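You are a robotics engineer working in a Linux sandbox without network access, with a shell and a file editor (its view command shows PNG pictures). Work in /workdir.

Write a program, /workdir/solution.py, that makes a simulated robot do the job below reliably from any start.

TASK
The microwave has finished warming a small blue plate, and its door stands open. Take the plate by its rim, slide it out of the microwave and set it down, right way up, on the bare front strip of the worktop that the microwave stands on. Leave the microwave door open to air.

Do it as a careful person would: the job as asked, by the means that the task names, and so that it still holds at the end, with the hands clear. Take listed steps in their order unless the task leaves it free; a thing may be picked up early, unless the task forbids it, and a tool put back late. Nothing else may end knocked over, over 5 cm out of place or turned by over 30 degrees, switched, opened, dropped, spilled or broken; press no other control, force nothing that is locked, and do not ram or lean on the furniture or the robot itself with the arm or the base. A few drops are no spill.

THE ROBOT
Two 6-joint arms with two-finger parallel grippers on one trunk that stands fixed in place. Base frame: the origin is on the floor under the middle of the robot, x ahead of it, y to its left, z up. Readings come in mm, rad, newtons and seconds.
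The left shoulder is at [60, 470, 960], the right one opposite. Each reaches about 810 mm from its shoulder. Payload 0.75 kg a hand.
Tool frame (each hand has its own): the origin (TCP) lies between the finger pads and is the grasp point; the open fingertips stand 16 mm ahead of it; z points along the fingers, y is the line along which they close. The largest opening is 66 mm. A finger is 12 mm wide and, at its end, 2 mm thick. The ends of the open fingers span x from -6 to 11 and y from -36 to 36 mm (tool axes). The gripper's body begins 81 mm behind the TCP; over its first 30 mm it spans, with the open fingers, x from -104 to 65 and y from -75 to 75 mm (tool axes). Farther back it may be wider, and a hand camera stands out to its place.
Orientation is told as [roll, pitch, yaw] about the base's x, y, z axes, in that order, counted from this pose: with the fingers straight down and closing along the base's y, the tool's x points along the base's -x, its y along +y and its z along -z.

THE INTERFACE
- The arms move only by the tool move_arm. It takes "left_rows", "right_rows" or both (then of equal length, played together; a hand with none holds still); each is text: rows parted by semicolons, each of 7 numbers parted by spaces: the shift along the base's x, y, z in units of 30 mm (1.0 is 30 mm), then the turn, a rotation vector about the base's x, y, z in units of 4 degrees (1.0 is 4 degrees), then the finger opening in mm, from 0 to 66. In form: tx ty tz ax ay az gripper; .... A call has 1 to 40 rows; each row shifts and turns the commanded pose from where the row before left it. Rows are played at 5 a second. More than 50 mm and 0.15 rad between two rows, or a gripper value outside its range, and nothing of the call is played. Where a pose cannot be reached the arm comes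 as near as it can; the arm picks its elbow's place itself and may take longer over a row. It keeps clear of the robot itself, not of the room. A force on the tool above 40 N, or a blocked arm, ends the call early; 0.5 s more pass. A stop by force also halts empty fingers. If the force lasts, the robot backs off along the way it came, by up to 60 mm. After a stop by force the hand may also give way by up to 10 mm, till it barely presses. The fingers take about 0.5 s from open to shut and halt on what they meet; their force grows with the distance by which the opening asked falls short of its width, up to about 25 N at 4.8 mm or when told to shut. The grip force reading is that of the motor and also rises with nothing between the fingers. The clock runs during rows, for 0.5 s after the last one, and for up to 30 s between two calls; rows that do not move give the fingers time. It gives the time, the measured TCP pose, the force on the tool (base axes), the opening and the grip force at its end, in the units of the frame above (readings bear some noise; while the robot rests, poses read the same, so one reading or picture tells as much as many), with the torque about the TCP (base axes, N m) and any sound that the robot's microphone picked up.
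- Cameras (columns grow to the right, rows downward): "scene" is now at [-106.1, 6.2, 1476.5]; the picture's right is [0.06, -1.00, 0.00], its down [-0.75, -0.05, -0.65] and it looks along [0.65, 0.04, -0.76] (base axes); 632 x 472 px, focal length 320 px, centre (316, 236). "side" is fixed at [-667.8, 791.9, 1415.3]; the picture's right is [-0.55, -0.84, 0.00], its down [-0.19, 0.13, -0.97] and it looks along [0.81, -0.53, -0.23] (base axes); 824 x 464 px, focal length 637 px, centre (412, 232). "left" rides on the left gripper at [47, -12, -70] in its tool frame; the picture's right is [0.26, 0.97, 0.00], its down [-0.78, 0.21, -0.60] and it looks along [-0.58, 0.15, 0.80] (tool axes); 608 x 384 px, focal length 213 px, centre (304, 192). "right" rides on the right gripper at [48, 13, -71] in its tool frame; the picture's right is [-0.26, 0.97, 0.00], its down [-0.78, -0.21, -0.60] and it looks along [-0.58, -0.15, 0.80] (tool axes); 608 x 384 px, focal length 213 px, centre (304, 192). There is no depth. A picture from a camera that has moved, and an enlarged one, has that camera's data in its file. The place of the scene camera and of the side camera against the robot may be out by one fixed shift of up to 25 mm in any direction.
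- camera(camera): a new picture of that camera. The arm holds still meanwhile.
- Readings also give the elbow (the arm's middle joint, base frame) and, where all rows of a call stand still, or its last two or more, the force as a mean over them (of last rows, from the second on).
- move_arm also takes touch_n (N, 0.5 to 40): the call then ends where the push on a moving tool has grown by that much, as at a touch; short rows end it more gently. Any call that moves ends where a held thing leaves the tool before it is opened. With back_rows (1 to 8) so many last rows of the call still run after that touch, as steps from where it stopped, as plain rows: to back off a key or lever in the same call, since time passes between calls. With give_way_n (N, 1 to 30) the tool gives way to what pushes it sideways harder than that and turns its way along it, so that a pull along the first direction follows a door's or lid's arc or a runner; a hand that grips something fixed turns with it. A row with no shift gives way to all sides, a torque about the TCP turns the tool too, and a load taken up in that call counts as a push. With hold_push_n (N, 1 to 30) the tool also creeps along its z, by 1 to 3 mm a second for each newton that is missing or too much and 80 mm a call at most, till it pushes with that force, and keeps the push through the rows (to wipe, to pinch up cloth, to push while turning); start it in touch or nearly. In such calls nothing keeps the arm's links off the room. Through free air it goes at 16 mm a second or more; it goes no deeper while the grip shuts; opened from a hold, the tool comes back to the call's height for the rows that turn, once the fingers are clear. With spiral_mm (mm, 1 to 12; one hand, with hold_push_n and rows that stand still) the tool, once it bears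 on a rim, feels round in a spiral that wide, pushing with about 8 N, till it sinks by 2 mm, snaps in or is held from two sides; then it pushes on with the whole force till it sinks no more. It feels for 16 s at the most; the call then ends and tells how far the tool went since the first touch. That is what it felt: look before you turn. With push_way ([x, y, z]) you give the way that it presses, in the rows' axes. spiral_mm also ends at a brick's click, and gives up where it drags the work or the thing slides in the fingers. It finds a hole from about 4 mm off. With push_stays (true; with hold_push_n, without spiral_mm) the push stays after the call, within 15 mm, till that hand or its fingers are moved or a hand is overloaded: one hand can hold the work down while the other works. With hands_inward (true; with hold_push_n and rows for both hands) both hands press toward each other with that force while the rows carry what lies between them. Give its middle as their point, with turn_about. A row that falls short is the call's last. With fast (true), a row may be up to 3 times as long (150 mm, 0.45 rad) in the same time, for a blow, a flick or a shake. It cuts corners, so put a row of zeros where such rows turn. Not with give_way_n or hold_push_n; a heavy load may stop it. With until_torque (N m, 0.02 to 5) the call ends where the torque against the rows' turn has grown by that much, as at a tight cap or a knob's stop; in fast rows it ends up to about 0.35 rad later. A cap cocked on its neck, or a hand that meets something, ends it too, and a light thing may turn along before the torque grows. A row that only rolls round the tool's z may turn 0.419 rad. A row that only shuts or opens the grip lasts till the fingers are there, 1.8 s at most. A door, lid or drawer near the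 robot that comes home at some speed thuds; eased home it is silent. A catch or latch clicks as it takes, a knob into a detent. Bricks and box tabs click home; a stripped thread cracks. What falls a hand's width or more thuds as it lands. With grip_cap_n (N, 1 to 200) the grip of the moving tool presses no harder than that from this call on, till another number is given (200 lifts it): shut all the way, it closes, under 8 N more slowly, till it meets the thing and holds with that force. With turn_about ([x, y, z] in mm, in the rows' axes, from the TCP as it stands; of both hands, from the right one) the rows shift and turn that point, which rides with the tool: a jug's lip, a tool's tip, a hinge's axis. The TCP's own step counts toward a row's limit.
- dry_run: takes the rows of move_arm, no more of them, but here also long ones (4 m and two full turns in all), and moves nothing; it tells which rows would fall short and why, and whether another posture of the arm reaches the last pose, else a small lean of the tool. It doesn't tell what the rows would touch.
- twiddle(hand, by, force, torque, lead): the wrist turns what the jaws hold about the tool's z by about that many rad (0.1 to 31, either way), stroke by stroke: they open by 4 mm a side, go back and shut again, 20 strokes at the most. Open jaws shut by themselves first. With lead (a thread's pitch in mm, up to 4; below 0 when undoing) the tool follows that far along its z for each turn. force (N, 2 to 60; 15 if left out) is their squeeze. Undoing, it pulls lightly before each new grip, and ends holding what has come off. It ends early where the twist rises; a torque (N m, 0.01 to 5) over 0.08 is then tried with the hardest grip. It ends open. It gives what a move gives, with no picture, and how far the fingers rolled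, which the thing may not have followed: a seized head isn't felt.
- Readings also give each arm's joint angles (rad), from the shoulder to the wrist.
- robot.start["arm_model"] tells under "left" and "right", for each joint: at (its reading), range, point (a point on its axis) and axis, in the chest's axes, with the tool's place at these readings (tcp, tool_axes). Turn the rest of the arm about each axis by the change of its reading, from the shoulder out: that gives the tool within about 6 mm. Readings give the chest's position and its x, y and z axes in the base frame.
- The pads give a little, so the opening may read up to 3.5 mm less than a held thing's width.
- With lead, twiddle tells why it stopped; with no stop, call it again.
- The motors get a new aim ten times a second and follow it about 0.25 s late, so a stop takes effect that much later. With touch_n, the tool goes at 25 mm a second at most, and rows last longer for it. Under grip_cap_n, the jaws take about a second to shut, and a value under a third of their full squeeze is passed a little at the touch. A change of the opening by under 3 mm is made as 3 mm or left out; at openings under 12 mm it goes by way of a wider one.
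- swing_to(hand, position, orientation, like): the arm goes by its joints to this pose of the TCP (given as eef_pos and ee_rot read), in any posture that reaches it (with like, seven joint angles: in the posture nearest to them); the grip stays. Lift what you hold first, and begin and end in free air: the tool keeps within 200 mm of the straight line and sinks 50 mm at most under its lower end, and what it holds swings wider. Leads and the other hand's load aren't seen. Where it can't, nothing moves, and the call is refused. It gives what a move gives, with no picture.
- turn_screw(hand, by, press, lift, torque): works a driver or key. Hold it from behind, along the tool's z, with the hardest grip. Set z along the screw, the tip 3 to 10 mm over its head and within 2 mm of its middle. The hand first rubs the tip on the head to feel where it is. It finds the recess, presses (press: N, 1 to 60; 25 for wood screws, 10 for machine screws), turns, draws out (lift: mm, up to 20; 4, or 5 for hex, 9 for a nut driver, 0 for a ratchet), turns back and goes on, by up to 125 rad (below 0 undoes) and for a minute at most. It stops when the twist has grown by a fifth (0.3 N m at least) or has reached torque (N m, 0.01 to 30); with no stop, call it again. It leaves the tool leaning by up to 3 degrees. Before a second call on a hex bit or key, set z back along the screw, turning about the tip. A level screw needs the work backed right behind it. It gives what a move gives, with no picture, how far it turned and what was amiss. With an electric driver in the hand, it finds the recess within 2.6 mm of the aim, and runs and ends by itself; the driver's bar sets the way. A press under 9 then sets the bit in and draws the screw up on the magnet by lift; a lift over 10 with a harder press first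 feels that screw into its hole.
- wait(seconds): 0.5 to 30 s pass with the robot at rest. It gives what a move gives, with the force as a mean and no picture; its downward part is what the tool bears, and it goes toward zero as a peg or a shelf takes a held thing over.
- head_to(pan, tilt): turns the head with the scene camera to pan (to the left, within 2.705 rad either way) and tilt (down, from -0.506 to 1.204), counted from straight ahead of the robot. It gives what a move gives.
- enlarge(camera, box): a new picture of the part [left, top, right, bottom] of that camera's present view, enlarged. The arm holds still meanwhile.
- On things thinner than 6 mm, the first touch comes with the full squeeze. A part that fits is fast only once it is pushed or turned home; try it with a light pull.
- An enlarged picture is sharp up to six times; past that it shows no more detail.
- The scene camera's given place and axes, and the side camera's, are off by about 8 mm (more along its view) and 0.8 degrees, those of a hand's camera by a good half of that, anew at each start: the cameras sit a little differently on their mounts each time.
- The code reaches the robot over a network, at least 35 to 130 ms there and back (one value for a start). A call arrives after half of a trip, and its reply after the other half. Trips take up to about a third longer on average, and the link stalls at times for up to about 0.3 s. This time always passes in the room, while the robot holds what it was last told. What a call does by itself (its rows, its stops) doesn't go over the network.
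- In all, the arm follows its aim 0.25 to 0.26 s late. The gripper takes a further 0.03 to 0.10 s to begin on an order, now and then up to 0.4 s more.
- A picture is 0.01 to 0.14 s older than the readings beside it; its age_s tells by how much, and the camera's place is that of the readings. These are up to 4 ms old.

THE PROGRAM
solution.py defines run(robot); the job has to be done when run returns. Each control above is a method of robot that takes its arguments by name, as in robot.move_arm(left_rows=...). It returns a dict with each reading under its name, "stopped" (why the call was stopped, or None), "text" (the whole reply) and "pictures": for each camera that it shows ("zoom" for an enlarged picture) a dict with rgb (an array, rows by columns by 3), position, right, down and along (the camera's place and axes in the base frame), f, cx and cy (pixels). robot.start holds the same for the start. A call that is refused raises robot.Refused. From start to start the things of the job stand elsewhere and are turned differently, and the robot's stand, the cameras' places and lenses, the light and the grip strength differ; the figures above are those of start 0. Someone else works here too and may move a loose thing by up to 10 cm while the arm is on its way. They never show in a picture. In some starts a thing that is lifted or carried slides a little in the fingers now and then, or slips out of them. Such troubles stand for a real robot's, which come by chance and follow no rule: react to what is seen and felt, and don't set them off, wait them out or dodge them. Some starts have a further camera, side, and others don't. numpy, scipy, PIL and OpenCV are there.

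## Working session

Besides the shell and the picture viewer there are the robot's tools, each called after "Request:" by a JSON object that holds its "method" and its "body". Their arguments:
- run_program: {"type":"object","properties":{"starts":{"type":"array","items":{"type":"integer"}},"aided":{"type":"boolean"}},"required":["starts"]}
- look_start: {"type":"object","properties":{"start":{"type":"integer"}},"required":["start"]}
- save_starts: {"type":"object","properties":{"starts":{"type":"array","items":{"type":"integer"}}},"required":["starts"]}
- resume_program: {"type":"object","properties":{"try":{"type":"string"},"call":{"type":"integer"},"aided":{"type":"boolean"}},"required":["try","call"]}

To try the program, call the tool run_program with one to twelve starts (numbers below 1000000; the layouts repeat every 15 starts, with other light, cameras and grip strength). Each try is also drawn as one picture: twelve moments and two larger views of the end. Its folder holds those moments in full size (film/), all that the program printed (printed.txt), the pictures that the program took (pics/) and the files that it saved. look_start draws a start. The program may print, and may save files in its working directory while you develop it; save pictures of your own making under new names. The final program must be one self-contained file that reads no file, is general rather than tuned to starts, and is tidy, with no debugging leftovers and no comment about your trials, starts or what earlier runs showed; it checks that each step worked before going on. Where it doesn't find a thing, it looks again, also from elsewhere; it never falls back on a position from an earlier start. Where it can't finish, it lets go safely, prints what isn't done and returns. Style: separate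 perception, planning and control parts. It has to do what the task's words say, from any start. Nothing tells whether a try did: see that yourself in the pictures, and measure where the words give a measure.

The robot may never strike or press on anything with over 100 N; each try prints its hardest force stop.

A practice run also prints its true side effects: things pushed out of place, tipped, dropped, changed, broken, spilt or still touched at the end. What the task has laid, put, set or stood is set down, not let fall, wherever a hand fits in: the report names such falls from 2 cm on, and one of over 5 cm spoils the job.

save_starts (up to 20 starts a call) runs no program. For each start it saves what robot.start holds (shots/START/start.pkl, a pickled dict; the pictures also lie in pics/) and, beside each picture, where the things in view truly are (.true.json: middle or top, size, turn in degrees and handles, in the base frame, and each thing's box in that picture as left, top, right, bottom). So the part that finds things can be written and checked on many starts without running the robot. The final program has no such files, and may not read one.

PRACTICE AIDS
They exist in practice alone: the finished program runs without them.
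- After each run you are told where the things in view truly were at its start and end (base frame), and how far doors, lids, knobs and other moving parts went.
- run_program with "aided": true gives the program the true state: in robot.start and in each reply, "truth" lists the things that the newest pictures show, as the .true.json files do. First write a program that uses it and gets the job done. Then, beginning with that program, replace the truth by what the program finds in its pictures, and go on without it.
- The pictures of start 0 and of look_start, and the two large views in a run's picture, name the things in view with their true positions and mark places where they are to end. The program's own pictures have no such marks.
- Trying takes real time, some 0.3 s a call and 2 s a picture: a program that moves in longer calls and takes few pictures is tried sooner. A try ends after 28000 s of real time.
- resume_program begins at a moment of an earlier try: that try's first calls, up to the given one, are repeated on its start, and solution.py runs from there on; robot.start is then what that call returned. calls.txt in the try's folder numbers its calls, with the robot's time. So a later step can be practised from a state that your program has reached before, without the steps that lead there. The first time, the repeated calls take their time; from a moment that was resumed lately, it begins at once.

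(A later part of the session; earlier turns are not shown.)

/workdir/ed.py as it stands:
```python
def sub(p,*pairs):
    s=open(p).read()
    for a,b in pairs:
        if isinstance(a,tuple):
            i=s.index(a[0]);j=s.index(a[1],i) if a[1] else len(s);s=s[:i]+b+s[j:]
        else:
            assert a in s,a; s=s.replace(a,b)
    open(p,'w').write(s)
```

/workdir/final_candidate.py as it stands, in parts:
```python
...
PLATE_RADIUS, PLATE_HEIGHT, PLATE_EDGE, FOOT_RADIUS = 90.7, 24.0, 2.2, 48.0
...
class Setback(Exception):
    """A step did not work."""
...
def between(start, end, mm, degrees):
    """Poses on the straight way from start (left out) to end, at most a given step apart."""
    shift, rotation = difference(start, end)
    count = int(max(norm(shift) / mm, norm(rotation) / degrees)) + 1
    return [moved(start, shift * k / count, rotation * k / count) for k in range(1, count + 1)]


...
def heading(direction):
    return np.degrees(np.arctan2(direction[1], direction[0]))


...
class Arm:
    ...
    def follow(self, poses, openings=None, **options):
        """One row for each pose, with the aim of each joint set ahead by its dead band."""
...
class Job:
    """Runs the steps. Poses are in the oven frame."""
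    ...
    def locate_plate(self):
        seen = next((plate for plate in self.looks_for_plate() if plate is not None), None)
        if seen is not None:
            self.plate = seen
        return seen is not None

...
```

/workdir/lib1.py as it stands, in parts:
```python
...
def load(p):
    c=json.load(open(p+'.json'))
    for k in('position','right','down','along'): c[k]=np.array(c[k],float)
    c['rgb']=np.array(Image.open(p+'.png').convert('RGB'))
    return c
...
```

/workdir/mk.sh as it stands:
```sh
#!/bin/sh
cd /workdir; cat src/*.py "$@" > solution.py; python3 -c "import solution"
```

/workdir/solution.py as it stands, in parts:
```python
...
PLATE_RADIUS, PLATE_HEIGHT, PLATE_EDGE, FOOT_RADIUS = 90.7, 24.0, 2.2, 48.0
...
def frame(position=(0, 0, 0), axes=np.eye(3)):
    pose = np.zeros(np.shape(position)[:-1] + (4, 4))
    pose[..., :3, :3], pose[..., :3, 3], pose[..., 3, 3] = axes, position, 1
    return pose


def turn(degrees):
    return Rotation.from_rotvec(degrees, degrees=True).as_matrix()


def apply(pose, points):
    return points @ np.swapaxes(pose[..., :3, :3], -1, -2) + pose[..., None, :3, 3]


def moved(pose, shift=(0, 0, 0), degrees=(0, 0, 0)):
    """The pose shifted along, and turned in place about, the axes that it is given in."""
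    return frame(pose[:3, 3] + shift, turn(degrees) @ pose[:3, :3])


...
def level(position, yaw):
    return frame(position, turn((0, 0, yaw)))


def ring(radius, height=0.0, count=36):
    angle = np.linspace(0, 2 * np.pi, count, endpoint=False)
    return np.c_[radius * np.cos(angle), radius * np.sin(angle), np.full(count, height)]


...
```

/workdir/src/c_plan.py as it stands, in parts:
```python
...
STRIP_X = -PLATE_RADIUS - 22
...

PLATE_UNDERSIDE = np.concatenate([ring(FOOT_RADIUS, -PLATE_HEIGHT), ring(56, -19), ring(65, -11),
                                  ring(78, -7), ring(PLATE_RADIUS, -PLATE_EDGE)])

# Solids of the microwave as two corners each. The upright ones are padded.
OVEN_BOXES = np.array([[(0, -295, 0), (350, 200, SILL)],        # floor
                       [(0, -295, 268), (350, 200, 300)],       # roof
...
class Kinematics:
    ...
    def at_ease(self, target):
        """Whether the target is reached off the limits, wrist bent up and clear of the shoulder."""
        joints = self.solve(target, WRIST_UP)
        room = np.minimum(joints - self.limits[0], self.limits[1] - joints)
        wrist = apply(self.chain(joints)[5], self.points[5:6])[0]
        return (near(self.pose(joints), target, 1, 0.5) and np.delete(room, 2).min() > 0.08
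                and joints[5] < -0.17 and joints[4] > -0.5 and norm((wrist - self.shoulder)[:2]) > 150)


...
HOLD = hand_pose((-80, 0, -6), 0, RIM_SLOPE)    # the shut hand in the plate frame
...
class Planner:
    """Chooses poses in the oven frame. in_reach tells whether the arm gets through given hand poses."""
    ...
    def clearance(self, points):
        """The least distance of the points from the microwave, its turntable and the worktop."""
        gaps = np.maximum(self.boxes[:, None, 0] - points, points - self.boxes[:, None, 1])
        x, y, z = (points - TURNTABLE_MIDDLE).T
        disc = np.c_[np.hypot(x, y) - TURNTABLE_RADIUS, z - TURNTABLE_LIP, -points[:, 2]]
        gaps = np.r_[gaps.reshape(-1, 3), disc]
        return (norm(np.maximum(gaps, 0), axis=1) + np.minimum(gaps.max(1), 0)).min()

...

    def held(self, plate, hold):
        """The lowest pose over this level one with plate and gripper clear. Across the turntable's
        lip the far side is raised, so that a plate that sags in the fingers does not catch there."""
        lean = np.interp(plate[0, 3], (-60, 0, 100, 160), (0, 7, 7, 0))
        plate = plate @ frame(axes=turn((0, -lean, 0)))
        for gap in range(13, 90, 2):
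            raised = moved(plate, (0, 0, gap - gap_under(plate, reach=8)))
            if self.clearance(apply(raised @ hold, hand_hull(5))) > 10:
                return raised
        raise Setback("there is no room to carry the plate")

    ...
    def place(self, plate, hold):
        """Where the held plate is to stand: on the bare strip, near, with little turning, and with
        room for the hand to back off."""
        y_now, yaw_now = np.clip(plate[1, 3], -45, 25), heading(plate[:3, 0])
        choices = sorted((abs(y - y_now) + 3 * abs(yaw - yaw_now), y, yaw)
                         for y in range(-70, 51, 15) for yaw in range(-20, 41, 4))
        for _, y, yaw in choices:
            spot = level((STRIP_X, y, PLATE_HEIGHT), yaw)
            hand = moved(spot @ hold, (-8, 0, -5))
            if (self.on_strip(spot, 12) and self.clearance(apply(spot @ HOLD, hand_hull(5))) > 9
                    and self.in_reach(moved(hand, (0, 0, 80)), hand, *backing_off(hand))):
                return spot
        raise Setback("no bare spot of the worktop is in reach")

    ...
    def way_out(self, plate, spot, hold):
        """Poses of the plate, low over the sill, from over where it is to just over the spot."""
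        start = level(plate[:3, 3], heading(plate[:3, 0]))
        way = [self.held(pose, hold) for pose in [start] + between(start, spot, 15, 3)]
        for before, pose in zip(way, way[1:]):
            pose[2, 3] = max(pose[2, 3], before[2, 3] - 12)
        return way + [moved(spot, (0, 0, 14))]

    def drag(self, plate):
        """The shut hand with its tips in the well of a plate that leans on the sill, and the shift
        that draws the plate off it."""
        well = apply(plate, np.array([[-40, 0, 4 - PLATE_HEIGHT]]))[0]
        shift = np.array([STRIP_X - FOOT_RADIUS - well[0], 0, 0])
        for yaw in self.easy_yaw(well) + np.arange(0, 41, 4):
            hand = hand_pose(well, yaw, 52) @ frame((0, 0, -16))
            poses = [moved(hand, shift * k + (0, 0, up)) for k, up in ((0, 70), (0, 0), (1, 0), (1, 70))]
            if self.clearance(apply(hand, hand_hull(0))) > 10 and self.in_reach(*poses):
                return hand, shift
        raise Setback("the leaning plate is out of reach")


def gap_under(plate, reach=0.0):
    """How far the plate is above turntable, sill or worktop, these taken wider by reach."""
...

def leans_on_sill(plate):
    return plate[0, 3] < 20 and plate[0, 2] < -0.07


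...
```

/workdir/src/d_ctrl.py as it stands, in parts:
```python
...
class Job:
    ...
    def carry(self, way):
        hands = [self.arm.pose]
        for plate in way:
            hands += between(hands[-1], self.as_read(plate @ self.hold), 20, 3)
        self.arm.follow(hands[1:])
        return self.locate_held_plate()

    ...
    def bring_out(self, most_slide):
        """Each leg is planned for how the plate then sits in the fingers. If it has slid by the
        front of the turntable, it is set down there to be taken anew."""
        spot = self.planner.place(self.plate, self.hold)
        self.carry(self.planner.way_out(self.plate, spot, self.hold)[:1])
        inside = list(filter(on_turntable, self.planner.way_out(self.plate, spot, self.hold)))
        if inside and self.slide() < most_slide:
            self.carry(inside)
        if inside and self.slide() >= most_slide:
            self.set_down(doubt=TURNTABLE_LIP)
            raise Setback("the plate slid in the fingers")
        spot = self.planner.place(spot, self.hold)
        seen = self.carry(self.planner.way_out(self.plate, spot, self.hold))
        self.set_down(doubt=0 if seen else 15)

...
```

```bash
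cd /workdir && cp -r src src_bak30 && cat > t.py <<'EOF'
from ed import sub
sub('src/c_plan.py',
 ("norm((wrist - self.shoulder)[:2]) > 150)","norm((wrist - self.shoulder)[:2]) > 135)"),
 (("    def held(self, plate, hold):","            if self.clearance(apply(raised @ hold"),
'''    def held(self, plate, hold):
        """The lowest pose over this level one with plate and gripper clear. Until its foot is across
        the turntable's lip, where it could catch, the plate rides higher and with its far side raised."""
        lean = np.interp(plate[0, 3], (0, 45, 100, 160), (0, 7, 7, 0))
        least = np.interp(plate[0, 3], (0, 45), (4, 13))
        plate = plate @ frame(axes=turn((0, -lean, 0)))
        for gap in np.arange(least, 90, 2):
            raised = moved(plate, (0, 0, gap - gap_under(plate, reach=0.6 * least)))
'''),
 ("for y in range(-70, 51, 15)","for y in range(-85, 51, 15)"),
 ('''def leans_on_sill(plate):''','''def in_cavity(plate):
    return plate[0, 3] > 20


def leans_on_sill(plate):'''),
 ("    return plate[0, 3] < 20 and plate[0, 2] < -0.07","    return not in_cavity(plate) and plate[0, 2] < -0.07"))
sub('src/d_ctrl.py',
 ('''        spot = self.planner.place(spot, self.hold)
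        seen =''','''        to_sill = list(filter(in_cavity, self.planner.way_out(self.plate, spot, self.hold)))
        if to_sill:
            self.carry(to_sill)
        spot = self.planner.place(spot, self.hold)
        seen ='''))
EOF
python3 t.py && ./mk.sh && cat > t1.py <<'EOF'
from solution import *
np.set_printoptions(precision=1,suppress=True,linewidth=200)
p=Planner(lambda *a:True,np.array([-450,0,60.]),-230,np.zeros((0,2)))
for (y0,y1,yaw0,yaw1) in ((0,0,5,5),(17,-85,14,24),(-30,-85,10,24)):
    way=p.way_out(level((170,y0,76),yaw0),level((STRIP_X,y1,24),yaw1),HOLD)
    print([(round(w[0,3]),round(w[2,3]),round(gap_under(w)),round(p.clearance(apply(w,ring(PLATE_RADIUS,0,180))))) for w in way])
EOF
python3 t1.py; cat stress.py | head -60
```

```text
[(170, 100, 17, 41), (156, 96, 13, 37), (142, 97, 13, 35), (128, 99, 13, 34), (113, 100, 13, 33), (99, 101, 13, 33), (85, 101, 13, 35), (71, 101, 13, 38), (57, 101, 14, 40), (43, 99, 13, 39), (29, 93, 10, 35), (15, 89, 7, 31), (0, 87, 4, 28), (-14, 87, 4, 28), (-28, 87, 4, 28), (-42, 75, 5, 16), (-56, 70, 4, 11), (-70, 65, 4, 6), (-84, 53, 9, 11), (-99, 41, 17, 8), (-113, 29, 5, 22), (-113, 38, 14, 22)]
[(170, 104, 21, 45), (157, 96, 13, 37), (143, 97, 13, 36), (130, 99, 13, 34), (116, 100, 13, 33), (103, 101, 13, 32), (89, 101, 13, 34), (76, 101, 13, 37), (62, 101, 13, 39), (49, 100, 15, 40), (35, 95, 12, 37), (22, 91, 9, 33), (8, 88, 6, 30), (-5, 87, 4, 28), (-18, 87, 4, 25), (-32, 82, 12, 23), (-45, 70, 4, 11), (-59, 65, 4, 6), (-72, 61, 12, 10), (-86, 49, 5, 7), (-99, 37, 13, 9), (-113, 28, 4, 20), (-113, 38, 14, 20)]
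[(170, 102, 19, 43), (156, 96, 13, 37), (142, 97, 13, 35), (128, 99, 13, 34), (113, 100, 13, 33), (99, 101, 13, 31), (85, 101, 13, 28), (71, 101, 13, 25), (57, 100, 14, 22), (43, 97, 13, 20), (29, 92, 10, 17), (15, 89, 7, 14), (0, 87, 4, 11), (-14, 87, 4, 10), (-28, 82, 12, 10), (-42, 70, 4, 11), (-56, 65, 4, 6), (-70, 61, 12, 10), (-84, 49, 5, 7), (-99, 37, 13, 8), (-113, 28, 4, 20), (-113, 38, 14, 20)]
from dev import *
import sys
rng=np.random.default_rng(1);fs=[]
for d in sorted(sum([glob.glob(a) for a in sys.argv[1:]],[])):
    out=[]
    for i,(tag,kind,c,last,P,O,T) in enumerate(items(d)):
        if tag=='zf' or kind=='side' or (kind=='left' and c['f']>300): continue
        v=View(c)
        if not v.contains(v.project(P),-20): continue
        sp=(25,35,15,3,3) if kind=='left' else (30,40,20,2,2)
        X=[];Q=[]
        for k in range(6):
            x=find_plate(v,frame(P+rng.normal(size=3)*[12,20,8]),sp);Q.append(find_plate.q)
            if x is not None:X.append(x[:3,3])
        spread=np.ptp(X,axis=0).max() if X else -1
        out.append(f'{kind[0]}{len(X)}/{spread:.1f}/{min(Q):.2f}')
        if len(X)<6 or spread>2.5: fs.append(draw(v,apply(x if x is not None else frame(P),ring(90,0,180)),f's{len(fs)}',find_plate.last))
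    print(d,*out)
if fs: mont(fs[:12],'pics/m.png',4,.7)
```

```bash
cd /workdir && cat > t.py <<'EOF'
from ed import sub
sub('src/c_plan.py',
 (("PLATE_UNDERSIDE = ","\n# Solids"),
'''PLATE_PROFILE = (FOOT_RADIUS, 56, 65, 78, PLATE_RADIUS), (-PLATE_HEIGHT, -19, -11, -7, -PLATE_EDGE)
PLATE_UNDERSIDE = np.concatenate([ring(radius, np.interp(radius, *PLATE_PROFILE))
                                  for radius in np.linspace(FOOT_RADIUS, PLATE_RADIUS, 16)])
'''),
 (("        start = level(plate[:3, 3], heading(plate[:3, 0]))","    def drag"),
'''        start, end = level(plate[:3, 3], heading(plate[:3, 0])), moved(spot, (0, 0, 12))
        way = [self.held(pose, hold) for pose in [start] + between(start, spot, 15, 3)]
        for before, pose in zip(way, way[1:]):
            pose[2, 3] = max(pose[2, 3], before[2, 3] - 12, end[2, 3])
        return way + [end]

'''))
EOF
python3 t.py && ./mk.sh && time python3 t1.py
cat > xfall.py <<'EOF'
_XS=None
def bring_out(self, most_slide):
    if getattr(self,'_fell',False): return _bo(self,most_slide)
    key=round(self.robot.start['left_eef_pos'][1])
    x=_XS[min(_XS,key=lambda k:abs(k-key))]
    spot=self.planner.place(self.plate,self.hold)
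    self.carry(self.planner.way_out(self.plate,spot,self.hold)[:1])
    self.carry(list(filter(on_turntable,self.planner.way_out(self.plate,spot,self.hold))))
    self.carry(list(filter(in_cavity,self.planner.way_out(self.plate,spot,self.hold))))
    way=[w for w in self.planner.way_out(self.plate,spot,self.hold) if w[0,3]>x-7]
    self.carry(way)
    print('planned',way[-1][:3,3],'seen',self.plate[:3,3],self.robot.t)
    self.arm.follow([self.arm.pose@frame((0,0,-20)),self.arm.pose@frame((0,0,-40))],40);self.hold=None;self._fell=True
    self.locate_plate();print('after',self.robot.t)
    raise Setback('staged release')
_bo=Job.bring_out;Job.bring_out=bring_out
EOF
python3 - <<'EOF'
import pickle
for s in range(15):
    d=pickle.load(open(f'/workdir/shots/{s}/start.pkl','rb'));print(s,d['left_eef_pos'])
EOF
```

```text
[(170, 100, 17, 41), (156, 96, 13, 37), (142, 97, 13, 35), (128, 99, 13, 34), (113, 100, 13, 33), (99, 101, 13, 33), (85, 101, 13, 35), (71, 101, 13, 38), (57, 101, 14, 40), (43, 99, 13, 39), (29, 93, 10, 35), (15, 89, 7, 31), (0, 87, 4, 28), (-14, 87, 4, 28), (-28, 87, 4, 28), (-42, 79, 7, 20), (-56, 71, 5, 12), (-70, 66, 5, 7), (-84, 54, 8, 11), (-99, 42, 18, 8), (-113, 36, 12, 22), (-113, 36, 12, 22)]
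[(170, 104, 21, 45), (157, 96, 13, 37), (143, 97, 13, 36), (130, 99, 13, 34), (116, 100, 13, 33), (103, 101, 13, 32), (89, 101, 13, 34), (76, 101, 13, 37), (62, 101, 13, 39), (49, 100, 15, 40), (35, 95, 12, 37), (22, 91, 9, 33), (8, 88, 6, 30), (-5, 87, 4, 28), (-18, 87, 4, 25), (-32, 81, 7, 23), (-45, 72, 5, 13), (-59, 67, 5, 8), (-72, 61, 11, 10), (-86, 50, 5, 8), (-99, 38, 14, 9), (-113, 36, 12, 20), (-113, 36, 12, 20)]
[(170, 102, 19, 43), (156, 96, 13, 37), (142, 97, 13, 35), (128, 99, 13, 34), (113, 100, 13, 33), (99, 101, 13, 31), (85, 101, 13, 28), (71, 101, 13, 25), (57, 100, 14, 22), (43, 97, 13, 20), (29, 92, 10, 17), (15, 89, 7, 14), (0, 87, 4, 11), (-14, 87, 4, 10), (-28, 81, 7, 10), (-42, 72, 5, 12), (-56, 67, 5, 8), (-70, 61, 10, 10), (-84, 51, 5, 9), (-99, 39, 15, 8), (-113, 36, 12, 20), (-113, 36, 12, 20)]
0 [271.4, 643.2, 1217.8]
1 [283.4, 64.4, 1126.0]
2 [279.1, 633.5, 1220.0]
3 [272.4, 641.7, 1220.9]
4 [272.6, 641.2, 1220.6]
5 [281.9, 69.1, 1125.4]
6 [315.1, 538.3, 1135.6]
7 [260.2, 654.5, 1194.5]
8 [267.3, 114.5, 1126.5]
9 [366.1, 639.3, 1164.5]
real	0m0.525s
user	0m0.500s
sys	0m0.031s
Traceback (most recent call last):
  File "<stdin>", line 3, in <module>
FileNotFoundError: [Errno 2] No such file or directory: '/workdir/shots/10/start.pkl'
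```

```bash
cd /workdir && sed -i 's/^_XS=None/_XS={643:-14,64:-30,538:-50,654:-70,114:-88}/' xfall.py && ./mk.sh xfall.py wrap.py && echo ok
```

```text
ok
```

Request:
{"method": "run_program", "body": {"starts": [0,1,6,7,8], "aided": true}}

```text
start 0: the program ran to its end; ended at 74 s after 63 calls; force stops 0; side effects: side plate was let fall 3 cm into its place; picture: runs/031_start0/film.png
truly, at the start (base frame, mm): side plate middle [718.0, 475.0, 964.0], turned 171.0 degrees; left worktop top [480.0, -550.0, 900.0], turned -90.0 degrees; microwave door middle [348.0, 652.0, 1051.0], turned to 100.0 degrees (shut 0.0, open 100.0); soda maker head middle [449.0, -290.0, 1220.0], slid to 1.8 (shut 0.0, open 78.0); soda bottle middle [440.0, -290.0, 1010.0], turned -90.0 degrees; slice of bread middle [459.0, -85.0, 921.0]; soda maker middle [490.0, -290.0, 1085.0], turned -90.0 degrees; bread board middle [460.0, -85.0, 907.0], turned -90.0 degrees; soda maker gas button middle [552.0, -290.0, 1273.0], slid to -0.0 (shut 0.0, open 3.0); milk jug middle [470.0, -420.0, 950.0], turned -90.0 degrees; sponge middle [450.0, 750.0, 916.0]; toaster browning dial middle [622.0, -120.0, 938.0], turned to 100.0 degrees (shut 0.0, open 250.0); toaster cancel button middle [625.0, -60.0, 938.0], slid to -0.0 (shut 0.0, open 2.0); microwave time dial middle [523.0, 202.0, 1057.0], turned to 0.0 degrees (shut 0.0, open 330.0); toaster lever middle [731.0, -90.0, 1026.0], slid to -0.0 (shut 0.0, open 76.0)
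truly, at the end (base frame, mm): side plate middle [449.0, 464.0, 912.0], turned 177.0 degrees; left worktop top [480.0, -550.0, 900.0], turned -90.0 degrees; microwave door middle [348.0, 652.0, 1051.0], turned to 100.0 degrees (shut 0.0, open 100.0); soda maker head middle [449.0, -290.0, 1220.0], slid to 1.8 (shut 0.0, open 78.0); soda bottle middle [440.0, -290.0, 1010.0], turned -90.0 degrees; slice of bread middle [459.0, -85.0, 921.0]; soda maker middle [490.0, -290.0, 1085.0], turned -90.0 degrees; bread board middle [460.0, -85.0, 907.0], turned -90.0 degrees; microwave stop button middle [532.0, 224.0, 949.0], slid to -0.0 (shut 0.0, open 2.0); microwave time dial middle [523.0, 202.0, 1057.0], turned to 0.0 degrees (shut 0.0, open 330.0); soda maker gas button middle [552.0, -290.0, 1273.0], slid to -0.0 (shut 0.0, open 3.0); microwave start button middle [532.0, 180.0, 949.0], slid to -0.0 (shut 0.0, open 2.0); sponge middle [450.0, 750.0, 916.0]; milk jug middle [470.0, -420.0, 950.0], turned -90.0 degrees; china cupboard drawer middle [560.0, 317.0, 761.0], slid to 0.0 (shut 0.0, open 414.0); microwave turntable middle [728.0, 438.0, 948.0], turned to 0.1 degrees (shut 0.0, open 90.0)
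truly, parts that move: microwave door turns from 0 (shut) to 100 (open) degrees: 100 at the start, 100 to 100 on the way, 100 at the end; soda maker head slides from 0 (shut) to 78 (open) mm: 1.8 at the start, 1.8 to 1.8 on the way, 1.8 at the end; soda maker gas button slides from 0 (shut) to 3 (open) mm: -0 at the start, -0 to -0 on the way, -0 at the end; toaster browning dial turns from 0 (shut) to 250 (open) degrees: 100 at the start, 100 to 100 on the way, 100 at the end; toaster cancel button slides from 0 (shut) to 2 (open) mm: -0 at the start, -0 to -0 on the way, -0 at the end; microwave time dial turns from 0 (shut) to 330 (open) degrees: 0 at the start, 0 to 0 on the way, 0 at the end; toaster lever slides from 0 (shut) to 76 (open) mm: -0 at the start, -0 to -0 on the way, -0 at the end; microwave stop button slides from 0 (shut) to 2 (open) mm: -0 at the start, -0 to -0 on the way, -0 at the end
planned [-16.2  26.8  86.6] seen [-14.3  27.1  85.5] TRUE [-11.  26.  84.] 1
after TRUE [-47.  22.  69.] 14
Setback: staged release
Done: setting the plate on the worktop.
Done: taking the hand clear.

start 1: the program ran to its end; ended at 73 s after 64 calls; force stops 0; side effects: none; picture: runs/031_start1/film.png
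truly, at the start (base frame, mm): side plate middle [727.0, 441.0, 964.0], turned 138.0 degrees; left worktop top [480.0, -550.0, 900.0], turned -90.0 degrees; soda maker head middle [449.0, -236.0, 1221.0], slid to 0.5 (shut 0.0, open 78.0); soda bottle middle [440.0, -236.0, 1010.0], turned -90.0 degrees; microwave time dial middle [523.0, 202.0, 1057.0], turned to 0.0 degrees (shut 0.0, open 330.0); slice of bread middle [459.0, -31.0, 921.0]; bread board middle [460.0, -31.0, 907.0], turned -90.0 degrees; soda maker middle [490.0, -236.0, 1085.0], turned -90.0 degrees; microwave start button middle [532.0, 180.0, 949.0], slid to -0.0 (shut 0.0, open 2.0); microwave stop button middle [532.0, 224.0, 949.0], slid to -0.0 (shut 0.0, open 2.0); soda maker gas button middle [552.0, -236.0, 1273.0], slid to -0.0 (shut 0.0, open 3.0); toaster cancel button middle [625.0, -6.0, 938.0], slid to -0.0 (shut 0.0, open 2.0); milk jug middle [470.0, -420.0, 950.0], turned -90.0 degrees; toaster browning dial middle [622.0, -66.0, 938.0], turned to 100.0 degrees (shut 0.0, open 250.0)
truly, at the end (base frame, mm): side plate middle [448.0, 440.0, 912.0], turned 141.0 degrees; left worktop top [480.0, -550.0, 900.0], turned -90.0 degrees; microwave door middle [348.0, 652.0, 1051.0], turned to 100.0 degrees (shut 0.0, open 100.0); soda maker head middle [449.0, -236.0, 1221.0], slid to 0.5 (shut 0.0, open 78.0); soda bottle middle [440.0, -236.0, 1010.0], turned -90.0 degrees; microwave time dial middle [523.0, 202.0, 1057.0], turned to 0.0 degrees (shut 0.0, open 330.0); microwave stop button middle [532.0, 224.0, 949.0], slid to -0.0 (shut 0.0, open 2.0); slice of bread middle [459.0, -31.0, 921.0]; bread board middle [460.0, -31.0, 907.0], turned -90.0 degrees; soda maker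 middle [490.0, -236.0, 1085.0], turned -90.0 degrees; microwave start button middle [532.0, 180.0, 949.0], slid to -0.0 (shut 0.0, open 2.0); soda maker gas button middle [552.0, -236.0, 1273.0], slid to -0.0 (shut 0.0, open 3.0); china cupboard drawer middle [560.0, 317.0, 761.0], slid to 0.0 (shut 0.0, open 414.0); microwave turntable middle [728.0, 438.0, 948.0], turned to -0.0 degrees (shut 0.0, open 90.0); milk jug middle [470.0, -420.0, 950.0], turned -90.0 degrees; toaster browning dial middle [622.0, -66.0, 938.0], turned to 100.0 degrees (shut 0.0, open 250.0)
truly, parts that move: soda maker head slides from 0 (shut) to 78 (open) mm: 0.5 at the start, 0.5 to 0.5 on the way, 0.5 at the end; microwave time dial turns from 0 (shut) to 330 (open) degrees: 0 at the start, 0 to 0 on the way, 0 at the end; microwave start button slides from 0 (shut) to 2 (open) mm: -0 at the start, -0 to -0 on the way, -0 at the end; microwave stop button slides from 0 (shut) to 2 (open) mm: -0 at the start, -0 to -0 on the way, -0 at the end; soda maker gas button slides from 0 (shut) to 3 (open) mm: -0 at the start, -0 to -0 on the way, -0 at the end; toaster cancel button slides from 0 (shut) to 2 (open) mm: -0 at the start, -0 to -0 on the way, -0 at the end; toaster browning dial turns from 0 (shut) to 250 (open) degrees: 100 at the start, 100 to 100 on the way, 100 at the end; microwave door turns from 0 (shut) to 100 (open) degrees: 100 at the start, 100 to 100 on the way, 100 at the end
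planned [-36.9   5.4  83. ] seen [-37.3   2.6  84.7] TRUE [-36.   1.  84.] 1
after TRUE [-69.   0.  67.] 17
Setback: staged release
Done: setting the plate on the worktop.
Done: taking the hand clear.

start 6: the program ran to its end; ended at 72 s after 62 calls; force stops 0; side effects: none; picture: runs/031_start6/film.png
truly, at the start (base frame, mm): side plate middle [768.0, 373.0, 964.0], turned -61.0 degrees; left worktop top [530.0, -600.0, 900.0], turned -90.0 degrees; microwave door middle [398.0, 601.0, 1051.0], turned to 100.0 degrees (shut 0.0, open 100.0); soda maker head middle [499.0, -204.0, 1221.0], slid to 0.6 (shut 0.0, open 78.0); soda bottle middle [490.0, -204.0, 1010.0], turned -90.0 degrees; soda maker middle [540.0, -204.0, 1085.0], turned -90.0 degrees; soda maker gas button middle [602.0, -204.0, 1273.0], slid to -0.0 (shut 0.0, open 3.0); sponge middle [500.0, 700.0, 916.0]; slice of bread middle [509.0, 1.0, 921.0]; bread board middle [510.0, 1.0, 907.0], turned -90.0 degrees; milk jug middle [520.0, -470.0, 950.0], turned -90.0 degrees; microwave time dial middle [573.0, 151.0, 1057.0], turned to 0.0 degrees (shut 0.0, open 330.0)
truly, at the end (base frame, mm): side plate middle [501.0, 372.0, 912.0], turned -56.0 degrees; soda maker head middle [499.0, -204.0, 1221.0], slid to 0.6 (shut 0.0, open 78.0); microwave door middle [398.0, 601.0, 1051.0], turned to 100.0 degrees (shut 0.0, open 100.0); soda bottle middle [490.0, -204.0, 1010.0], turned -90.0 degrees; microwave time dial middle [573.0, 151.0, 1057.0], turned to 0.0 degrees (shut 0.0, open 330.0); microwave stop button middle [582.0, 173.0, 949.0], slid to -0.0 (shut 0.0, open 2.0); soda maker middle [540.0, -204.0, 1085.0], turned -90.0 degrees; microwave start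 button middle [582.0, 129.0, 949.0], slid to -0.0 (shut 0.0, open 2.0); soda maker gas button middle [602.0, -204.0, 1273.0], slid to -0.0 (shut 0.0, open 3.0); sponge middle [500.0, 700.0, 916.0]; china cupboard drawer middle [610.0, 267.0, 761.0], slid to 0.0 (shut 0.0, open 414.0); slice of bread middle [509.0, 1.0, 921.0]; microwave turntable middle [779.0, 387.0, 948.0], turned to 0.0 degrees (shut 0.0, open 90.0); bread board middle [510.0, 1.0, 907.0], turned -90.0 degrees; milk jug middle [520.0, -470.0, 950.0], turned -90.0 degrees
truly, parts that move: microwave door turns from 0 (shut) to 100 (open) degrees: 100 at the start, 100 to 100 on the way, 100 at the end; soda maker head slides from 0 (shut) to 78 (open) mm: 0.6 at the start, 0.6 to 0.6 on the way, 0.6 at the end; soda maker gas button slides from 0 (shut) to 3 (open) mm: -0 at the start, -0 to -0 on the way, -0 at the end; microwave time dial turns from 0 (shut) to 330 (open) degrees: 0 at the start, 0 to 0 on the way, 0 at the end; microwave stop button slides from 0 (shut) to 2 (open) mm: -0 at the start, -0 to -0 on the way, -0 at the end; microwave start button slides from 0 (shut) to 2 (open) mm: -0 at the start, -0 to -0 on the way, -0 at the end; microwave turntable turns from 0 (shut) to 90 (open) degrees: 0 at the start, 0 to 0 on the way, 0 at the end; china cupboard drawer slides from 0 (shut) to 414 (open) mm: 0 at the start, 0 to 0 on the way, 0 at the end
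planned [-48.5  -8.4  73.6] seen [-47.6  -8.4  78.1] TRUE [-45.  -9.  77.] 0
after TRUE [-76. -13.  33.] 10
Setback: staged release
Done: setting the plate on the worktop.
Done: taking the hand clear.

start 7: the program ran to its end; ended at 48 s after 47 calls; force stops 0; side effects: none; picture: runs/031_start7/film.png
truly, at the start (base frame, mm): side plate middle [668.0, 499.0, 964.0], turned -90.0 degrees; left worktop top [430.0, -500.0, 900.0], turned -90.0 degrees; microwave door middle [298.0, 702.0, 1051.0], turned to 100.0 degrees (shut 0.0, open 100.0); soda maker head middle [399.0, -228.0, 1221.0], slid to 0.5 (shut 0.0, open 78.0); soda bottle middle [390.0, -228.0, 1010.0], turned -90.0 degrees; soda maker middle [440.0, -228.0, 1085.0], turned -90.0 degrees; slice of bread middle [409.0, -23.0, 921.0]; bread board middle [410.0, -23.0, 907.0], turned -90.0 degrees; soda maker gas button middle [502.0, -228.0, 1273.0], slid to -0.0 (shut 0.0, open 3.0); milk jug middle [420.0, -370.0, 950.0], turned -90.0 degrees; sponge middle [400.0, 800.0, 916.0]; toaster browning dial middle [572.0, -58.0, 938.0], turned to 100.0 degrees (shut 0.0, open 250.0); toaster cancel button middle [575.0, 2.0, 938.0], slid to -0.0 (shut 0.0, open 2.0); microwave time dial middle [473.0, 251.0, 1057.0], turned to 0.0 degrees (shut 0.0, open 330.0); toaster lever middle [681.0, -28.0, 1026.0], slid to -0.0 (shut 0.0, open 76.0); microwave start button middle [482.0, 229.0, 949.0], slid to -0.0 (shut 0.0, open 2.0)
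truly, at the end (base frame, mm): side plate middle [416.0, 420.0, 912.0], turned -63.0 degrees; left worktop top [430.0, -500.0, 900.0], turned -90.0 degrees; soda maker head middle [399.0, -228.0, 1221.0], slid to 0.5 (shut 0.0, open 78.0); soda bottle middle [390.0, -228.0, 1010.0], turned -90.0 degrees; microwave time dial middle [473.0, 251.0, 1057.0], turned to 0.0 degrees (shut 0.0, open 330.0); microwave stop button middle [482.0, 273.0, 949.0], slid to -0.0 (shut 0.0, open 2.0); microwave start button middle [482.0, 229.0, 949.0], slid to -0.0 (shut 0.0, open 2.0); soda maker middle [440.0, -228.0, 1085.0], turned -90.0 degrees; slice of bread middle [409.0, -23.0, 921.0]; bread board middle [410.0, -23.0, 907.0], turned -90.0 degrees; soda maker gas button middle [502.0, -228.0, 1273.0], slid to -0.0 (shut 0.0, open 3.0); microwave door middle [298.0, 702.0, 1051.0], turned to 100.0 degrees (shut 0.0, open 100.0); milk jug middle [420.0, -370.0, 950.0], turned -90.0 degrees; china cupboard drawer middle [510.0, 367.0, 761.0], slid to 0.0 (shut 0.0, open 414.0); toaster browning dial middle [572.0, -58.0, 938.0], turned to 100.0 degrees (shut 0.0, open 250.0); toaster cancel button middle [575.0, 2.0, 938.0], slid to -0.0 (shut 0.0, open 2.0)
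truly, parts that move: microwave door turns from 0 (shut) to 100 (open) degrees: 100 at the start, 100 to 100 on the way, 100 at the end; soda maker head slides from 0 (shut) to 78 (open) mm: 0.5 at the start, 0.5 to 0.5 on the way, 0.5 at the end; soda maker gas button slides from 0 (shut) to 3 (open) mm: -0 at the start, -0 to -0 on the way, -0 at the end; toaster browning dial turns from 0 (shut) to 250 (open) degrees: 100 at the start, 100 to 100 on the way, 100 at the end; toaster cancel button slides from 0 (shut) to 2 (open) mm: -0 at the start, -0 to -0 on the way, -0 at the end; microwave time dial turns from 0 (shut) to 330 (open) degrees: 0 at the start, 0 to 0 on the way, 0 at the end; toaster lever slides from 0 (shut) to 76 (open) mm: -0 at the start, -0 to -0 on the way, -0 at the end; microwave start button slides from 0 (shut) to 2 (open) mm: -0 at the start, -0 to -0 on the way, -0 at the end
planned [-66.  -55.4  65.9] seen [-69.8 -54.8  73.3] TRUE [-68. -56.  74.] 1
after TRUE [-90. -66.  38.] 17
Setback: staged release
Done: setting the plate on the worktop.
Done: taking the hand clear.

start 8: the program ran to its end; ended at 48 s after 40 calls; force stops 0; side effects: none; picture: runs/031_start8/film.png
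truly, at the start (base frame, mm): side plate middle [769.0, 502.0, 964.0], turned -82.0 degrees; left worktop top [530.0, -500.0, 900.0], turned -90.0 degrees; soda maker head middle [527.0, -140.0, 1221.0], slid to 0.5 (shut 0.0, open 78.0); soda bottle middle [518.0, -140.0, 1010.0], turned -90.0 degrees; microwave time dial middle [573.0, 251.0, 1057.0], turned to 0.0 degrees (shut 0.0, open 330.0); slice of bread middle [537.0, 65.0, 921.0]; bread board middle [538.0, 65.0, 907.0], turned -90.0 degrees; soda maker middle [568.0, -140.0, 1085.0], turned -90.0 degrees; microwave start button middle [582.0, 229.0, 949.0], slid to -0.0 (shut 0.0, open 2.0); microwave stop button middle [582.0, 273.0, 949.0], slid to -0.0 (shut 0.0, open 2.0); milk jug middle [520.0, -370.0, 950.0], turned -90.0 degrees; soda maker gas button middle [630.0, -140.0, 1273.0], slid to -0.0 (shut 0.0, open 3.0)
truly, at the end (base frame, mm): side plate middle [513.0, 476.0, 912.0], turned -85.0 degrees; left worktop top [530.0, -500.0, 900.0], turned -90.0 degrees; microwave door middle [398.0, 701.0, 1051.0], turned to 100.0 degrees (shut 0.0, open 100.0); microwave time dial middle [573.0, 251.0, 1057.0], turned to 0.0 degrees (shut 0.0, open 330.0); microwave stop button middle [582.0, 273.0, 949.0], slid to -0.0 (shut 0.0, open 2.0); soda maker head middle [527.0, -140.0, 1221.0], slid to 0.5 (shut 0.0, open 78.0); soda bottle middle [518.0, -140.0, 1010.0], turned -90.0 degrees; microwave start button middle [582.0, 229.0, 949.0], slid to -0.0 (shut 0.0, open 2.0); china cupboard drawer middle [610.0, 367.0, 761.0], slid to 0.0 (shut 0.0, open 414.0); soda maker middle [568.0, -140.0, 1085.0], turned -90.0 degrees; sponge middle [500.0, 800.0, 916.0]; microwave turntable middle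 [779.0, 487.0, 948.0], turned to 0.0 degrees (shut 0.0, open 90.0); milk jug middle [520.0, -370.0, 950.0], turned -90.0 degrees; slice of bread middle [537.0, 65.0, 921.0]; soda maker gas button middle [630.0, -140.0, 1273.0], slid to -0.0 (shut 0.0, open 3.0); bread board middle [538.0, 65.0, 907.0], turned -90.0 degrees
truly, parts that move: soda maker head slides from 0 (shut) to 78 (open) mm: 0.5 at the start, 0.5 to 0.5 on the way, 0.5 at the end; microwave time dial turns from 0 (shut) to 330 (open) degrees: 0 at the start, 0 to 0 on the way, 0 at the end; microwave start button slides from 0 (shut) to 2 (open) mm: -0 at the start, -0 to -0 on the way, -0 at the end; microwave stop button slides from 0 (shut) to 2 (open) mm: -0 at the start, -0 to -0 on the way, -0 at the end; soda maker gas button slides from 0 (shut) to 3 (open) mm: -0 at the start, -0 to -0 on the way, -0 at the end; microwave door turns from 0 (shut) to 100 (open) degrees: 100 at the start, 100 to 100 on the way, 100 at the end; microwave turntable turns from 0 (shut) to 90 (open) degrees: -0 at the start, -0 to -0 on the way, 0 at the end; china cupboard drawer slides from 0 (shut) to 414 (open) mm: 0 at the start, 0 to 0 on the way, 0 at the end
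planned [-87.2 -10.6  52.8] seen [-93.   -8.6  56.4] TRUE [-91. -10.  56.] 1
after TRUE [-97. -12.  24.] 0
Setback: staged release
Done: setting the plate on the worktop.
Done: taking the hand clear.
```

```bash
cd /workdir && ./mk.sh wrap.py && echo ok
```

```text
ok
```

Request:
{"method": "run_program", "body": {"starts": [202,112,131,208], "aided": true}}

```text
start 202: the program ran to its end; ended at 114 s after 126 calls; force stops 0; side effects: none; picture: runs/032_start202/film.png
truly, at the start (base frame, mm): side plate middle [668.0, 499.0, 964.0], turned -90.0 degrees; left worktop top [430.0, -500.0, 900.0], turned -90.0 degrees; microwave door middle [298.0, 702.0, 1051.0], turned to 100.0 degrees (shut 0.0, open 100.0); soda maker head middle [399.0, -228.0, 1221.0], slid to 0.6 (shut 0.0, open 78.0); soda bottle middle [390.0, -228.0, 1010.0], turned -90.0 degrees; slice of bread middle [409.0, -23.0, 921.0]; bread board middle [410.0, -23.0, 907.0], turned -90.0 degrees; soda maker middle [440.0, -228.0, 1085.0], turned -90.0 degrees; soda maker gas button middle [502.0, -228.0, 1273.0], slid to -0.0 (shut 0.0, open 3.0); sponge middle [400.0, 800.0, 916.0]; toaster browning dial middle [572.0, -58.0, 938.0], turned to 100.0 degrees (shut 0.0, open 250.0); milk jug middle [420.0, -370.0, 950.0], turned -90.0 degrees; toaster cancel button middle [575.0, 2.0, 938.0], slid to -0.0 (shut 0.0, open 2.0); microwave time dial middle [473.0, 252.0, 1057.0], turned to 0.0 degrees (shut 0.0, open 330.0); microwave start button middle [482.0, 230.0, 949.0], slid to -0.0 (shut 0.0, open 2.0); toaster lever middle [681.0, -28.0, 1026.0], slid to -0.0 (shut 0.0, open 76.0)
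truly, at the end (base frame, mm): side plate middle [395.0, 418.0, 912.0], turned -78.0 degrees; left worktop top [430.0, -500.0, 900.0], turned -90.0 degrees; soda maker head middle [399.0, -228.0, 1221.0], slid to 0.6 (shut 0.0, open 78.0); soda bottle middle [390.0, -228.0, 1010.0], turned -90.0 degrees; microwave time dial middle [473.0, 252.0, 1057.0], turned to 0.0 degrees (shut 0.0, open 330.0); microwave stop button middle [482.0, 274.0, 949.0], slid to -0.0 (shut 0.0, open 2.0); slice of bread middle [409.0, -23.0, 921.0]; microwave start button middle [482.0, 230.0, 949.0], slid to -0.0 (shut 0.0, open 2.0); bread board middle [410.0, -23.0, 907.0], turned -90.0 degrees; soda maker middle [440.0, -228.0, 1085.0], turned -90.0 degrees; soda maker gas button middle [502.0, -228.0, 1273.0], slid to -0.0 (shut 0.0, open 3.0); microwave door middle [298.0, 702.0, 1051.0], turned to 100.0 degrees (shut 0.0, open 100.0); toaster browning dial middle [572.0, -58.0, 938.0], turned to 100.0 degrees (shut 0.0, open 250.0); milk jug middle [420.0, -370.0, 950.0], turned -90.0 degrees; china cupboard drawer middle [510.0, 367.0, 761.0], slid to 0.0 (shut 0.0, open 414.0); toaster cancel button middle [575.0, 2.0, 938.0], slid to -0.0 (shut 0.0, open 2.0)
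truly, parts that move: microwave door turns from 0 (shut) to 100 (open) degrees: 100 at the start, 100 to 100 on the way, 100 at the end; soda maker head slides from 0 (shut) to 78 (open) mm: 0.6 at the start, 0.6 to 0.6 on the way, 0.6 at the end; soda maker gas button slides from 0 (shut) to 3 (open) mm: -0 at the start, -0 to -0 on the way, -0 at the end; toaster browning dial turns from 0 (shut) to 250 (open) degrees: 100 at the start, 100 to 100 on the way, 100 at the end; toaster cancel button slides from 0 (shut) to 2 (open) mm: -0 at the start, -0 to -0 on the way, -0 at the end; microwave time dial turns from 0 (shut) to 330 (open) degrees: 0 at the start, 0 to 0 on the way, 0 at the end; microwave start button slides from 0 (shut) to 2 (open) mm: -0 at the start, -0 to -0 on the way, -0 at the end; toaster lever slides from 0 (shut) to 76 (open) mm: -0 at the start, -0 to -0 on the way, -0 at the end
Setback: the plate slid in the fingers
Setback: the plate slid in the fingers
Done: setting the plate on the worktop.
Done: taking the hand clear.

start 112: the program ran to its end; ended at 84 s after 87 calls; force stops 0; side effects: none; picture: runs/032_start112/film.png
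truly, at the start (base frame, mm): side plate middle [668.0, 499.0, 964.0], turned -90.0 degrees; left worktop top [430.0, -500.0, 900.0], turned -90.0 degrees; microwave door middle [298.0, 702.0, 1051.0], turned to 100.0 degrees (shut 0.0, open 100.0); soda maker head middle [399.0, -228.0, 1221.0], slid to 0.5 (shut 0.0, open 78.0); soda bottle middle [390.0, -228.0, 1010.0], turned -90.0 degrees; soda maker middle [440.0, -228.0, 1085.0], turned -90.0 degrees; soda maker gas button middle [502.0, -228.0, 1273.0], slid to -0.0 (shut 0.0, open 3.0); slice of bread middle [409.0, -23.0, 921.0]; bread board middle [410.0, -23.0, 907.0], turned -90.0 degrees; sponge middle [400.0, 800.0, 916.0]; milk jug middle [420.0, -370.0, 950.0], turned -90.0 degrees; toaster browning dial middle [572.0, -58.0, 938.0], turned to 100.0 degrees (shut 0.0, open 250.0); toaster cancel button middle [575.0, 2.0, 938.0], slid to -0.0 (shut 0.0, open 2.0); microwave time dial middle [473.0, 251.0, 1057.0], turned to 0.0 degrees (shut 0.0, open 330.0)
truly, at the end (base frame, mm): side plate middle [403.0, 434.0, 912.0], turned -76.0 degrees; left worktop top [430.0, -500.0, 900.0], turned -90.0 degrees; soda maker head middle [399.0, -228.0, 1221.0], slid to 0.5 (shut 0.0, open 78.0); microwave time dial middle [473.0, 251.0, 1057.0], turned to 0.0 degrees (shut 0.0, open 330.0); soda bottle middle [390.0, -228.0, 1010.0], turned -90.0 degrees; microwave stop button middle [482.0, 273.0, 949.0], slid to -0.0 (shut 0.0, open 2.0); microwave start button middle [482.0, 229.0, 949.0], slid to -0.0 (shut 0.0, open 2.0); soda maker middle [440.0, -228.0, 1085.0], turned -90.0 degrees; soda maker gas button middle [502.0, -228.0, 1273.0], slid to -0.0 (shut 0.0, open 3.0); slice of bread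 middle [409.0, -23.0, 921.0]; bread board middle [410.0, -23.0, 907.0], turned -90.0 degrees; microwave door middle [298.0, 702.0, 1051.0], turned to 100.0 degrees (shut 0.0, open 100.0); milk jug middle [420.0, -370.0, 950.0], turned -90.0 degrees; china cupboard drawer middle [510.0, 367.0, 761.0], slid to 0.0 (shut 0.0, open 414.0); toaster browning dial middle [572.0, -58.0, 938.0], turned to 100.0 degrees (shut 0.0, open 250.0); toaster cancel button middle [575.0, 2.0, 938.0], slid to -0.0 (shut 0.0, open 2.0)
truly, parts that move: microwave door turns from 0 (shut) to 100 (open) degrees: 100 at the start, 100 to 100 on the way, 100 at the end; soda maker head slides from 0 (shut) to 78 (open) mm: 0.5 at the start, 0.5 to 0.5 on the way, 0.5 at the end; soda maker gas button slides from 0 (shut) to 3 (open) mm: -0 at the start, -0 to -0 on the way, -0 at the end; toaster browning dial turns from 0 (shut) to 250 (open) degrees: 100 at the start, 100 to 100 on the way, 100 at the end; toaster cancel button slides from 0 (shut) to 2 (open) mm: -0 at the start, -0 to -0 on the way, -0 at the end; microwave time dial turns from 0 (shut) to 330 (open) degrees: 0 at the start, 0 to 0 on the way, 0 at the end; microwave stop button slides from 0 (shut) to 2 (open) mm: -0 at the start, -0 to -0 on the way, -0 at the end; microwave start button slides from 0 (shut) to 2 (open) mm: -0 at the start, -0 to -0 on the way, -0 at the end
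Setback: the plate slid in the fingers
Done: setting the plate on the worktop.
Done: taking the hand clear.

start 131: the program ran to its end; ended at 55 s after 50 calls; force stops 0; side effects: none; picture: runs/032_start131/film.png
truly, at the start (base frame, mm): side plate middle [675.0, 394.0, 964.0], turned -27.0 degrees; left worktop top [430.0, -600.0, 900.0], turned -90.0 degrees; soda maker head middle [399.0, -314.0, 1221.0], slid to 0.5 (shut 0.0, open 78.0); soda bottle middle [390.0, -314.0, 1010.0], turned -90.0 degrees; microwave time dial middle [473.0, 151.0, 1057.0], turned to 0.0 degrees (shut 0.0, open 330.0); soda maker middle [440.0, -314.0, 1085.0], turned -90.0 degrees; microwave start button middle [482.0, 129.0, 949.0], slid to -0.0 (shut 0.0, open 2.0); slice of bread middle [409.0, -109.0, 921.0]; microwave stop button middle [482.0, 173.0, 949.0], slid to -0.0 (shut 0.0, open 2.0); soda maker gas button middle [502.0, -314.0, 1273.0], slid to -0.0 (shut 0.0, open 3.0); bread board middle [410.0, -109.0, 907.0], turned -90.0 degrees; milk jug middle [420.0, -470.0, 950.0], turned -90.0 degrees; toaster browning dial middle [571.0, -144.0, 938.0], turned to 100.0 degrees (shut 0.0, open 250.0); toaster cancel button middle [575.0, -84.0, 938.0], slid to -0.0 (shut 0.0, open 2.0); toaster lever middle [681.0, -114.0, 1026.0], slid to -0.0 (shut 0.0, open 76.0)
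truly, at the end (base frame, mm): side plate middle [398.0, 396.0, 912.0], turned -13.0 degrees; left worktop top [430.0, -600.0, 900.0], turned -90.0 degrees; soda maker head middle [399.0, -314.0, 1221.0], slid to 0.5 (shut 0.0, open 78.0); soda bottle middle [390.0, -314.0, 1010.0], turned -90.0 degrees; soda maker middle [440.0, -314.0, 1085.0], turned -90.0 degrees; microwave door middle [298.0, 602.0, 1051.0], turned to 100.0 degrees (shut 0.0, open 100.0); slice of bread middle [409.0, -109.0, 921.0]; microwave time dial middle [473.0, 151.0, 1057.0], turned to 0.0 degrees (shut 0.0, open 330.0); microwave stop button middle [482.0, 173.0, 949.0], slid to -0.0 (shut 0.0, open 2.0); bread board middle [410.0, -109.0, 907.0], turned -90.0 degrees; microwave start button middle [482.0, 129.0, 949.0], slid to -0.0 (shut 0.0, open 2.0); milk jug middle [420.0, -470.0, 950.0], turned -90.0 degrees; toaster browning dial middle [571.0, -144.0, 938.0], turned to 100.0 degrees (shut 0.0, open 250.0); china cupboard drawer middle [510.0, 267.0, 761.0], slid to 0.0 (shut 0.0, open 414.0); sponge middle [400.0, 700.0, 916.0]; toaster cancel button middle [575.0, -84.0, 938.0], slid to -0.0 (shut 0.0, open 2.0)
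truly, parts that move: soda maker head slides from 0 (shut) to 78 (open) mm: 0.5 at the start, 0.5 to 0.5 on the way, 0.5 at the end; microwave time dial turns from 0 (shut) to 330 (open) degrees: 0 at the start, 0 to 0 on the way, 0 at the end; microwave start button slides from 0 (shut) to 2 (open) mm: -0 at the start, -0 to -0 on the way, -0 at the end; microwave stop button slides from 0 (shut) to 2 (open) mm: -0 at the start, -0 to -0 on the way, -0 at the end; soda maker gas button slides from 0 (shut) to 3 (open) mm: -0 at the start, -0 to -0 on the way, -0 at the end; toaster browning dial turns from 0 (shut) to 250 (open) degrees: 100 at the start, 100 to 100 on the way, 100 at the end; toaster cancel button slides from 0 (shut) to 2 (open) mm: -0 at the start, -0 to -0 on the way, -0 at the end; toaster lever slides from 0 (shut) to 76 (open) mm: -0 at the start, -0 to -0 on the way, -0 at the end
Done: setting the plate on the worktop.
Done: taking the hand clear.

start 208: the program ran to its end; ended at 53 s after 48 calls; force stops 0; side effects: none; picture: runs/032_start208/film.png
truly, at the start (base frame, mm): side plate middle [729.0, 416.0, 964.0], turned -175.0 degrees; left worktop top [480.0, -600.0, 900.0], turned -90.0 degrees; soda maker head middle [449.0, -280.0, 1221.0], slid to 0.5 (shut 0.0, open 78.0); microwave time dial middle [523.0, 152.0, 1057.0], turned to 0.0 degrees (shut 0.0, open 330.0); soda bottle middle [440.0, -280.0, 1010.0], turned -90.0 degrees; slice of bread middle [459.0, -75.0, 921.0]; bread board middle [460.0, -75.0, 907.0], turned -90.0 degrees; microwave start button middle [532.0, 130.0, 949.0], slid to -0.0 (shut 0.0, open 2.0); microwave stop button middle [532.0, 174.0, 949.0], slid to -0.0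 (shut 0.0, open 2.0); soda maker middle [490.0, -280.0, 1085.0], turned -90.0 degrees; soda maker gas button middle [552.0, -280.0, 1273.0], slid to -0.0 (shut 0.0, open 3.0); toaster cancel button middle [625.0, -50.0, 938.0], slid to -0.0 (shut 0.0, open 2.0); toaster browning dial middle [622.0, -110.0, 938.0], turned to 100.0 degrees (shut 0.0, open 250.0); milk jug middle [470.0, -470.0, 950.0], turned -90.0 degrees
truly, at the end (base frame, mm): side plate middle [440.0, 378.0, 912.0], turned 180.0 degrees; left worktop top [480.0, -600.0, 900.0], turned -90.0 degrees; microwave door middle [348.0, 602.0, 1051.0], turned to 100.0 degrees (shut 0.0, open 100.0); soda maker head middle [449.0, -280.0, 1221.0], slid to 0.5 (shut 0.0, open 78.0); soda bottle middle [440.0, -280.0, 1010.0], turned -90.0 degrees; slice of bread middle [459.0, -75.0, 921.0]; microwave time dial middle [523.0, 152.0, 1057.0], turned to 0.0 degrees (shut 0.0, open 330.0); microwave stop button middle [532.0, 174.0, 949.0], slid to -0.0 (shut 0.0, open 2.0); bread board middle [460.0, -75.0, 907.0], turned -90.0 degrees; microwave start button middle [532.0, 130.0, 949.0], slid to -0.0 (shut 0.0, open 2.0); soda maker middle [490.0, -280.0, 1085.0], turned -90.0 degrees; china cupboard drawer middle [560.0, 267.0, 761.0], slid to 0.0 (shut 0.0, open 414.0); sponge middle [450.0, 700.0, 916.0]; toaster browning dial middle [622.0, -110.0, 938.0], turned to 100.0 degrees (shut 0.0, open 250.0); microwave turntable middle [728.0, 388.0, 948.0], turned to -0.0 degrees (shut 0.0, open 90.0); toaster cancel button middle [625.0, -50.0, 938.0], slid to -0.0 (shut 0.0, open 2.0)
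truly, parts that move: soda maker head slides from 0 (shut) to 78 (open) mm: 0.5 at the start, 0.5 to 0.5 on the way, 0.5 at the end; microwave time dial turns from 0 (shut) to 330 (open) degrees: 0 at the start, 0 to 0 on the way, 0 at the end; microwave start button slides from 0 (shut) to 2 (open) mm: -0 at the start, -0 to -0 on the way, -0 at the end; microwave stop button slides from 0 (shut) to 2 (open) mm: -0 at the start, -0 to -0 on the way, -0 at the end; soda maker gas button slides from 0 (shut) to 3 (open) mm: -0 at the start, -0 to -0 on the way, -0 at the end; toaster cancel button slides from 0 (shut) to 2 (open) mm: -0 at the start, -0 to -0 on the way, -0 at the end; toaster browning dial turns from 0 (shut) to 250 (open) degrees: 100 at the start, 100 to 100 on the way, 100 at the end; microwave door turns from 0 (shut) to 100 (open) degrees: 100 at the start, 100 to 100 on the way, 100 at the end
Done: setting the plate on the worktop.
Done: taking the hand clear.
```

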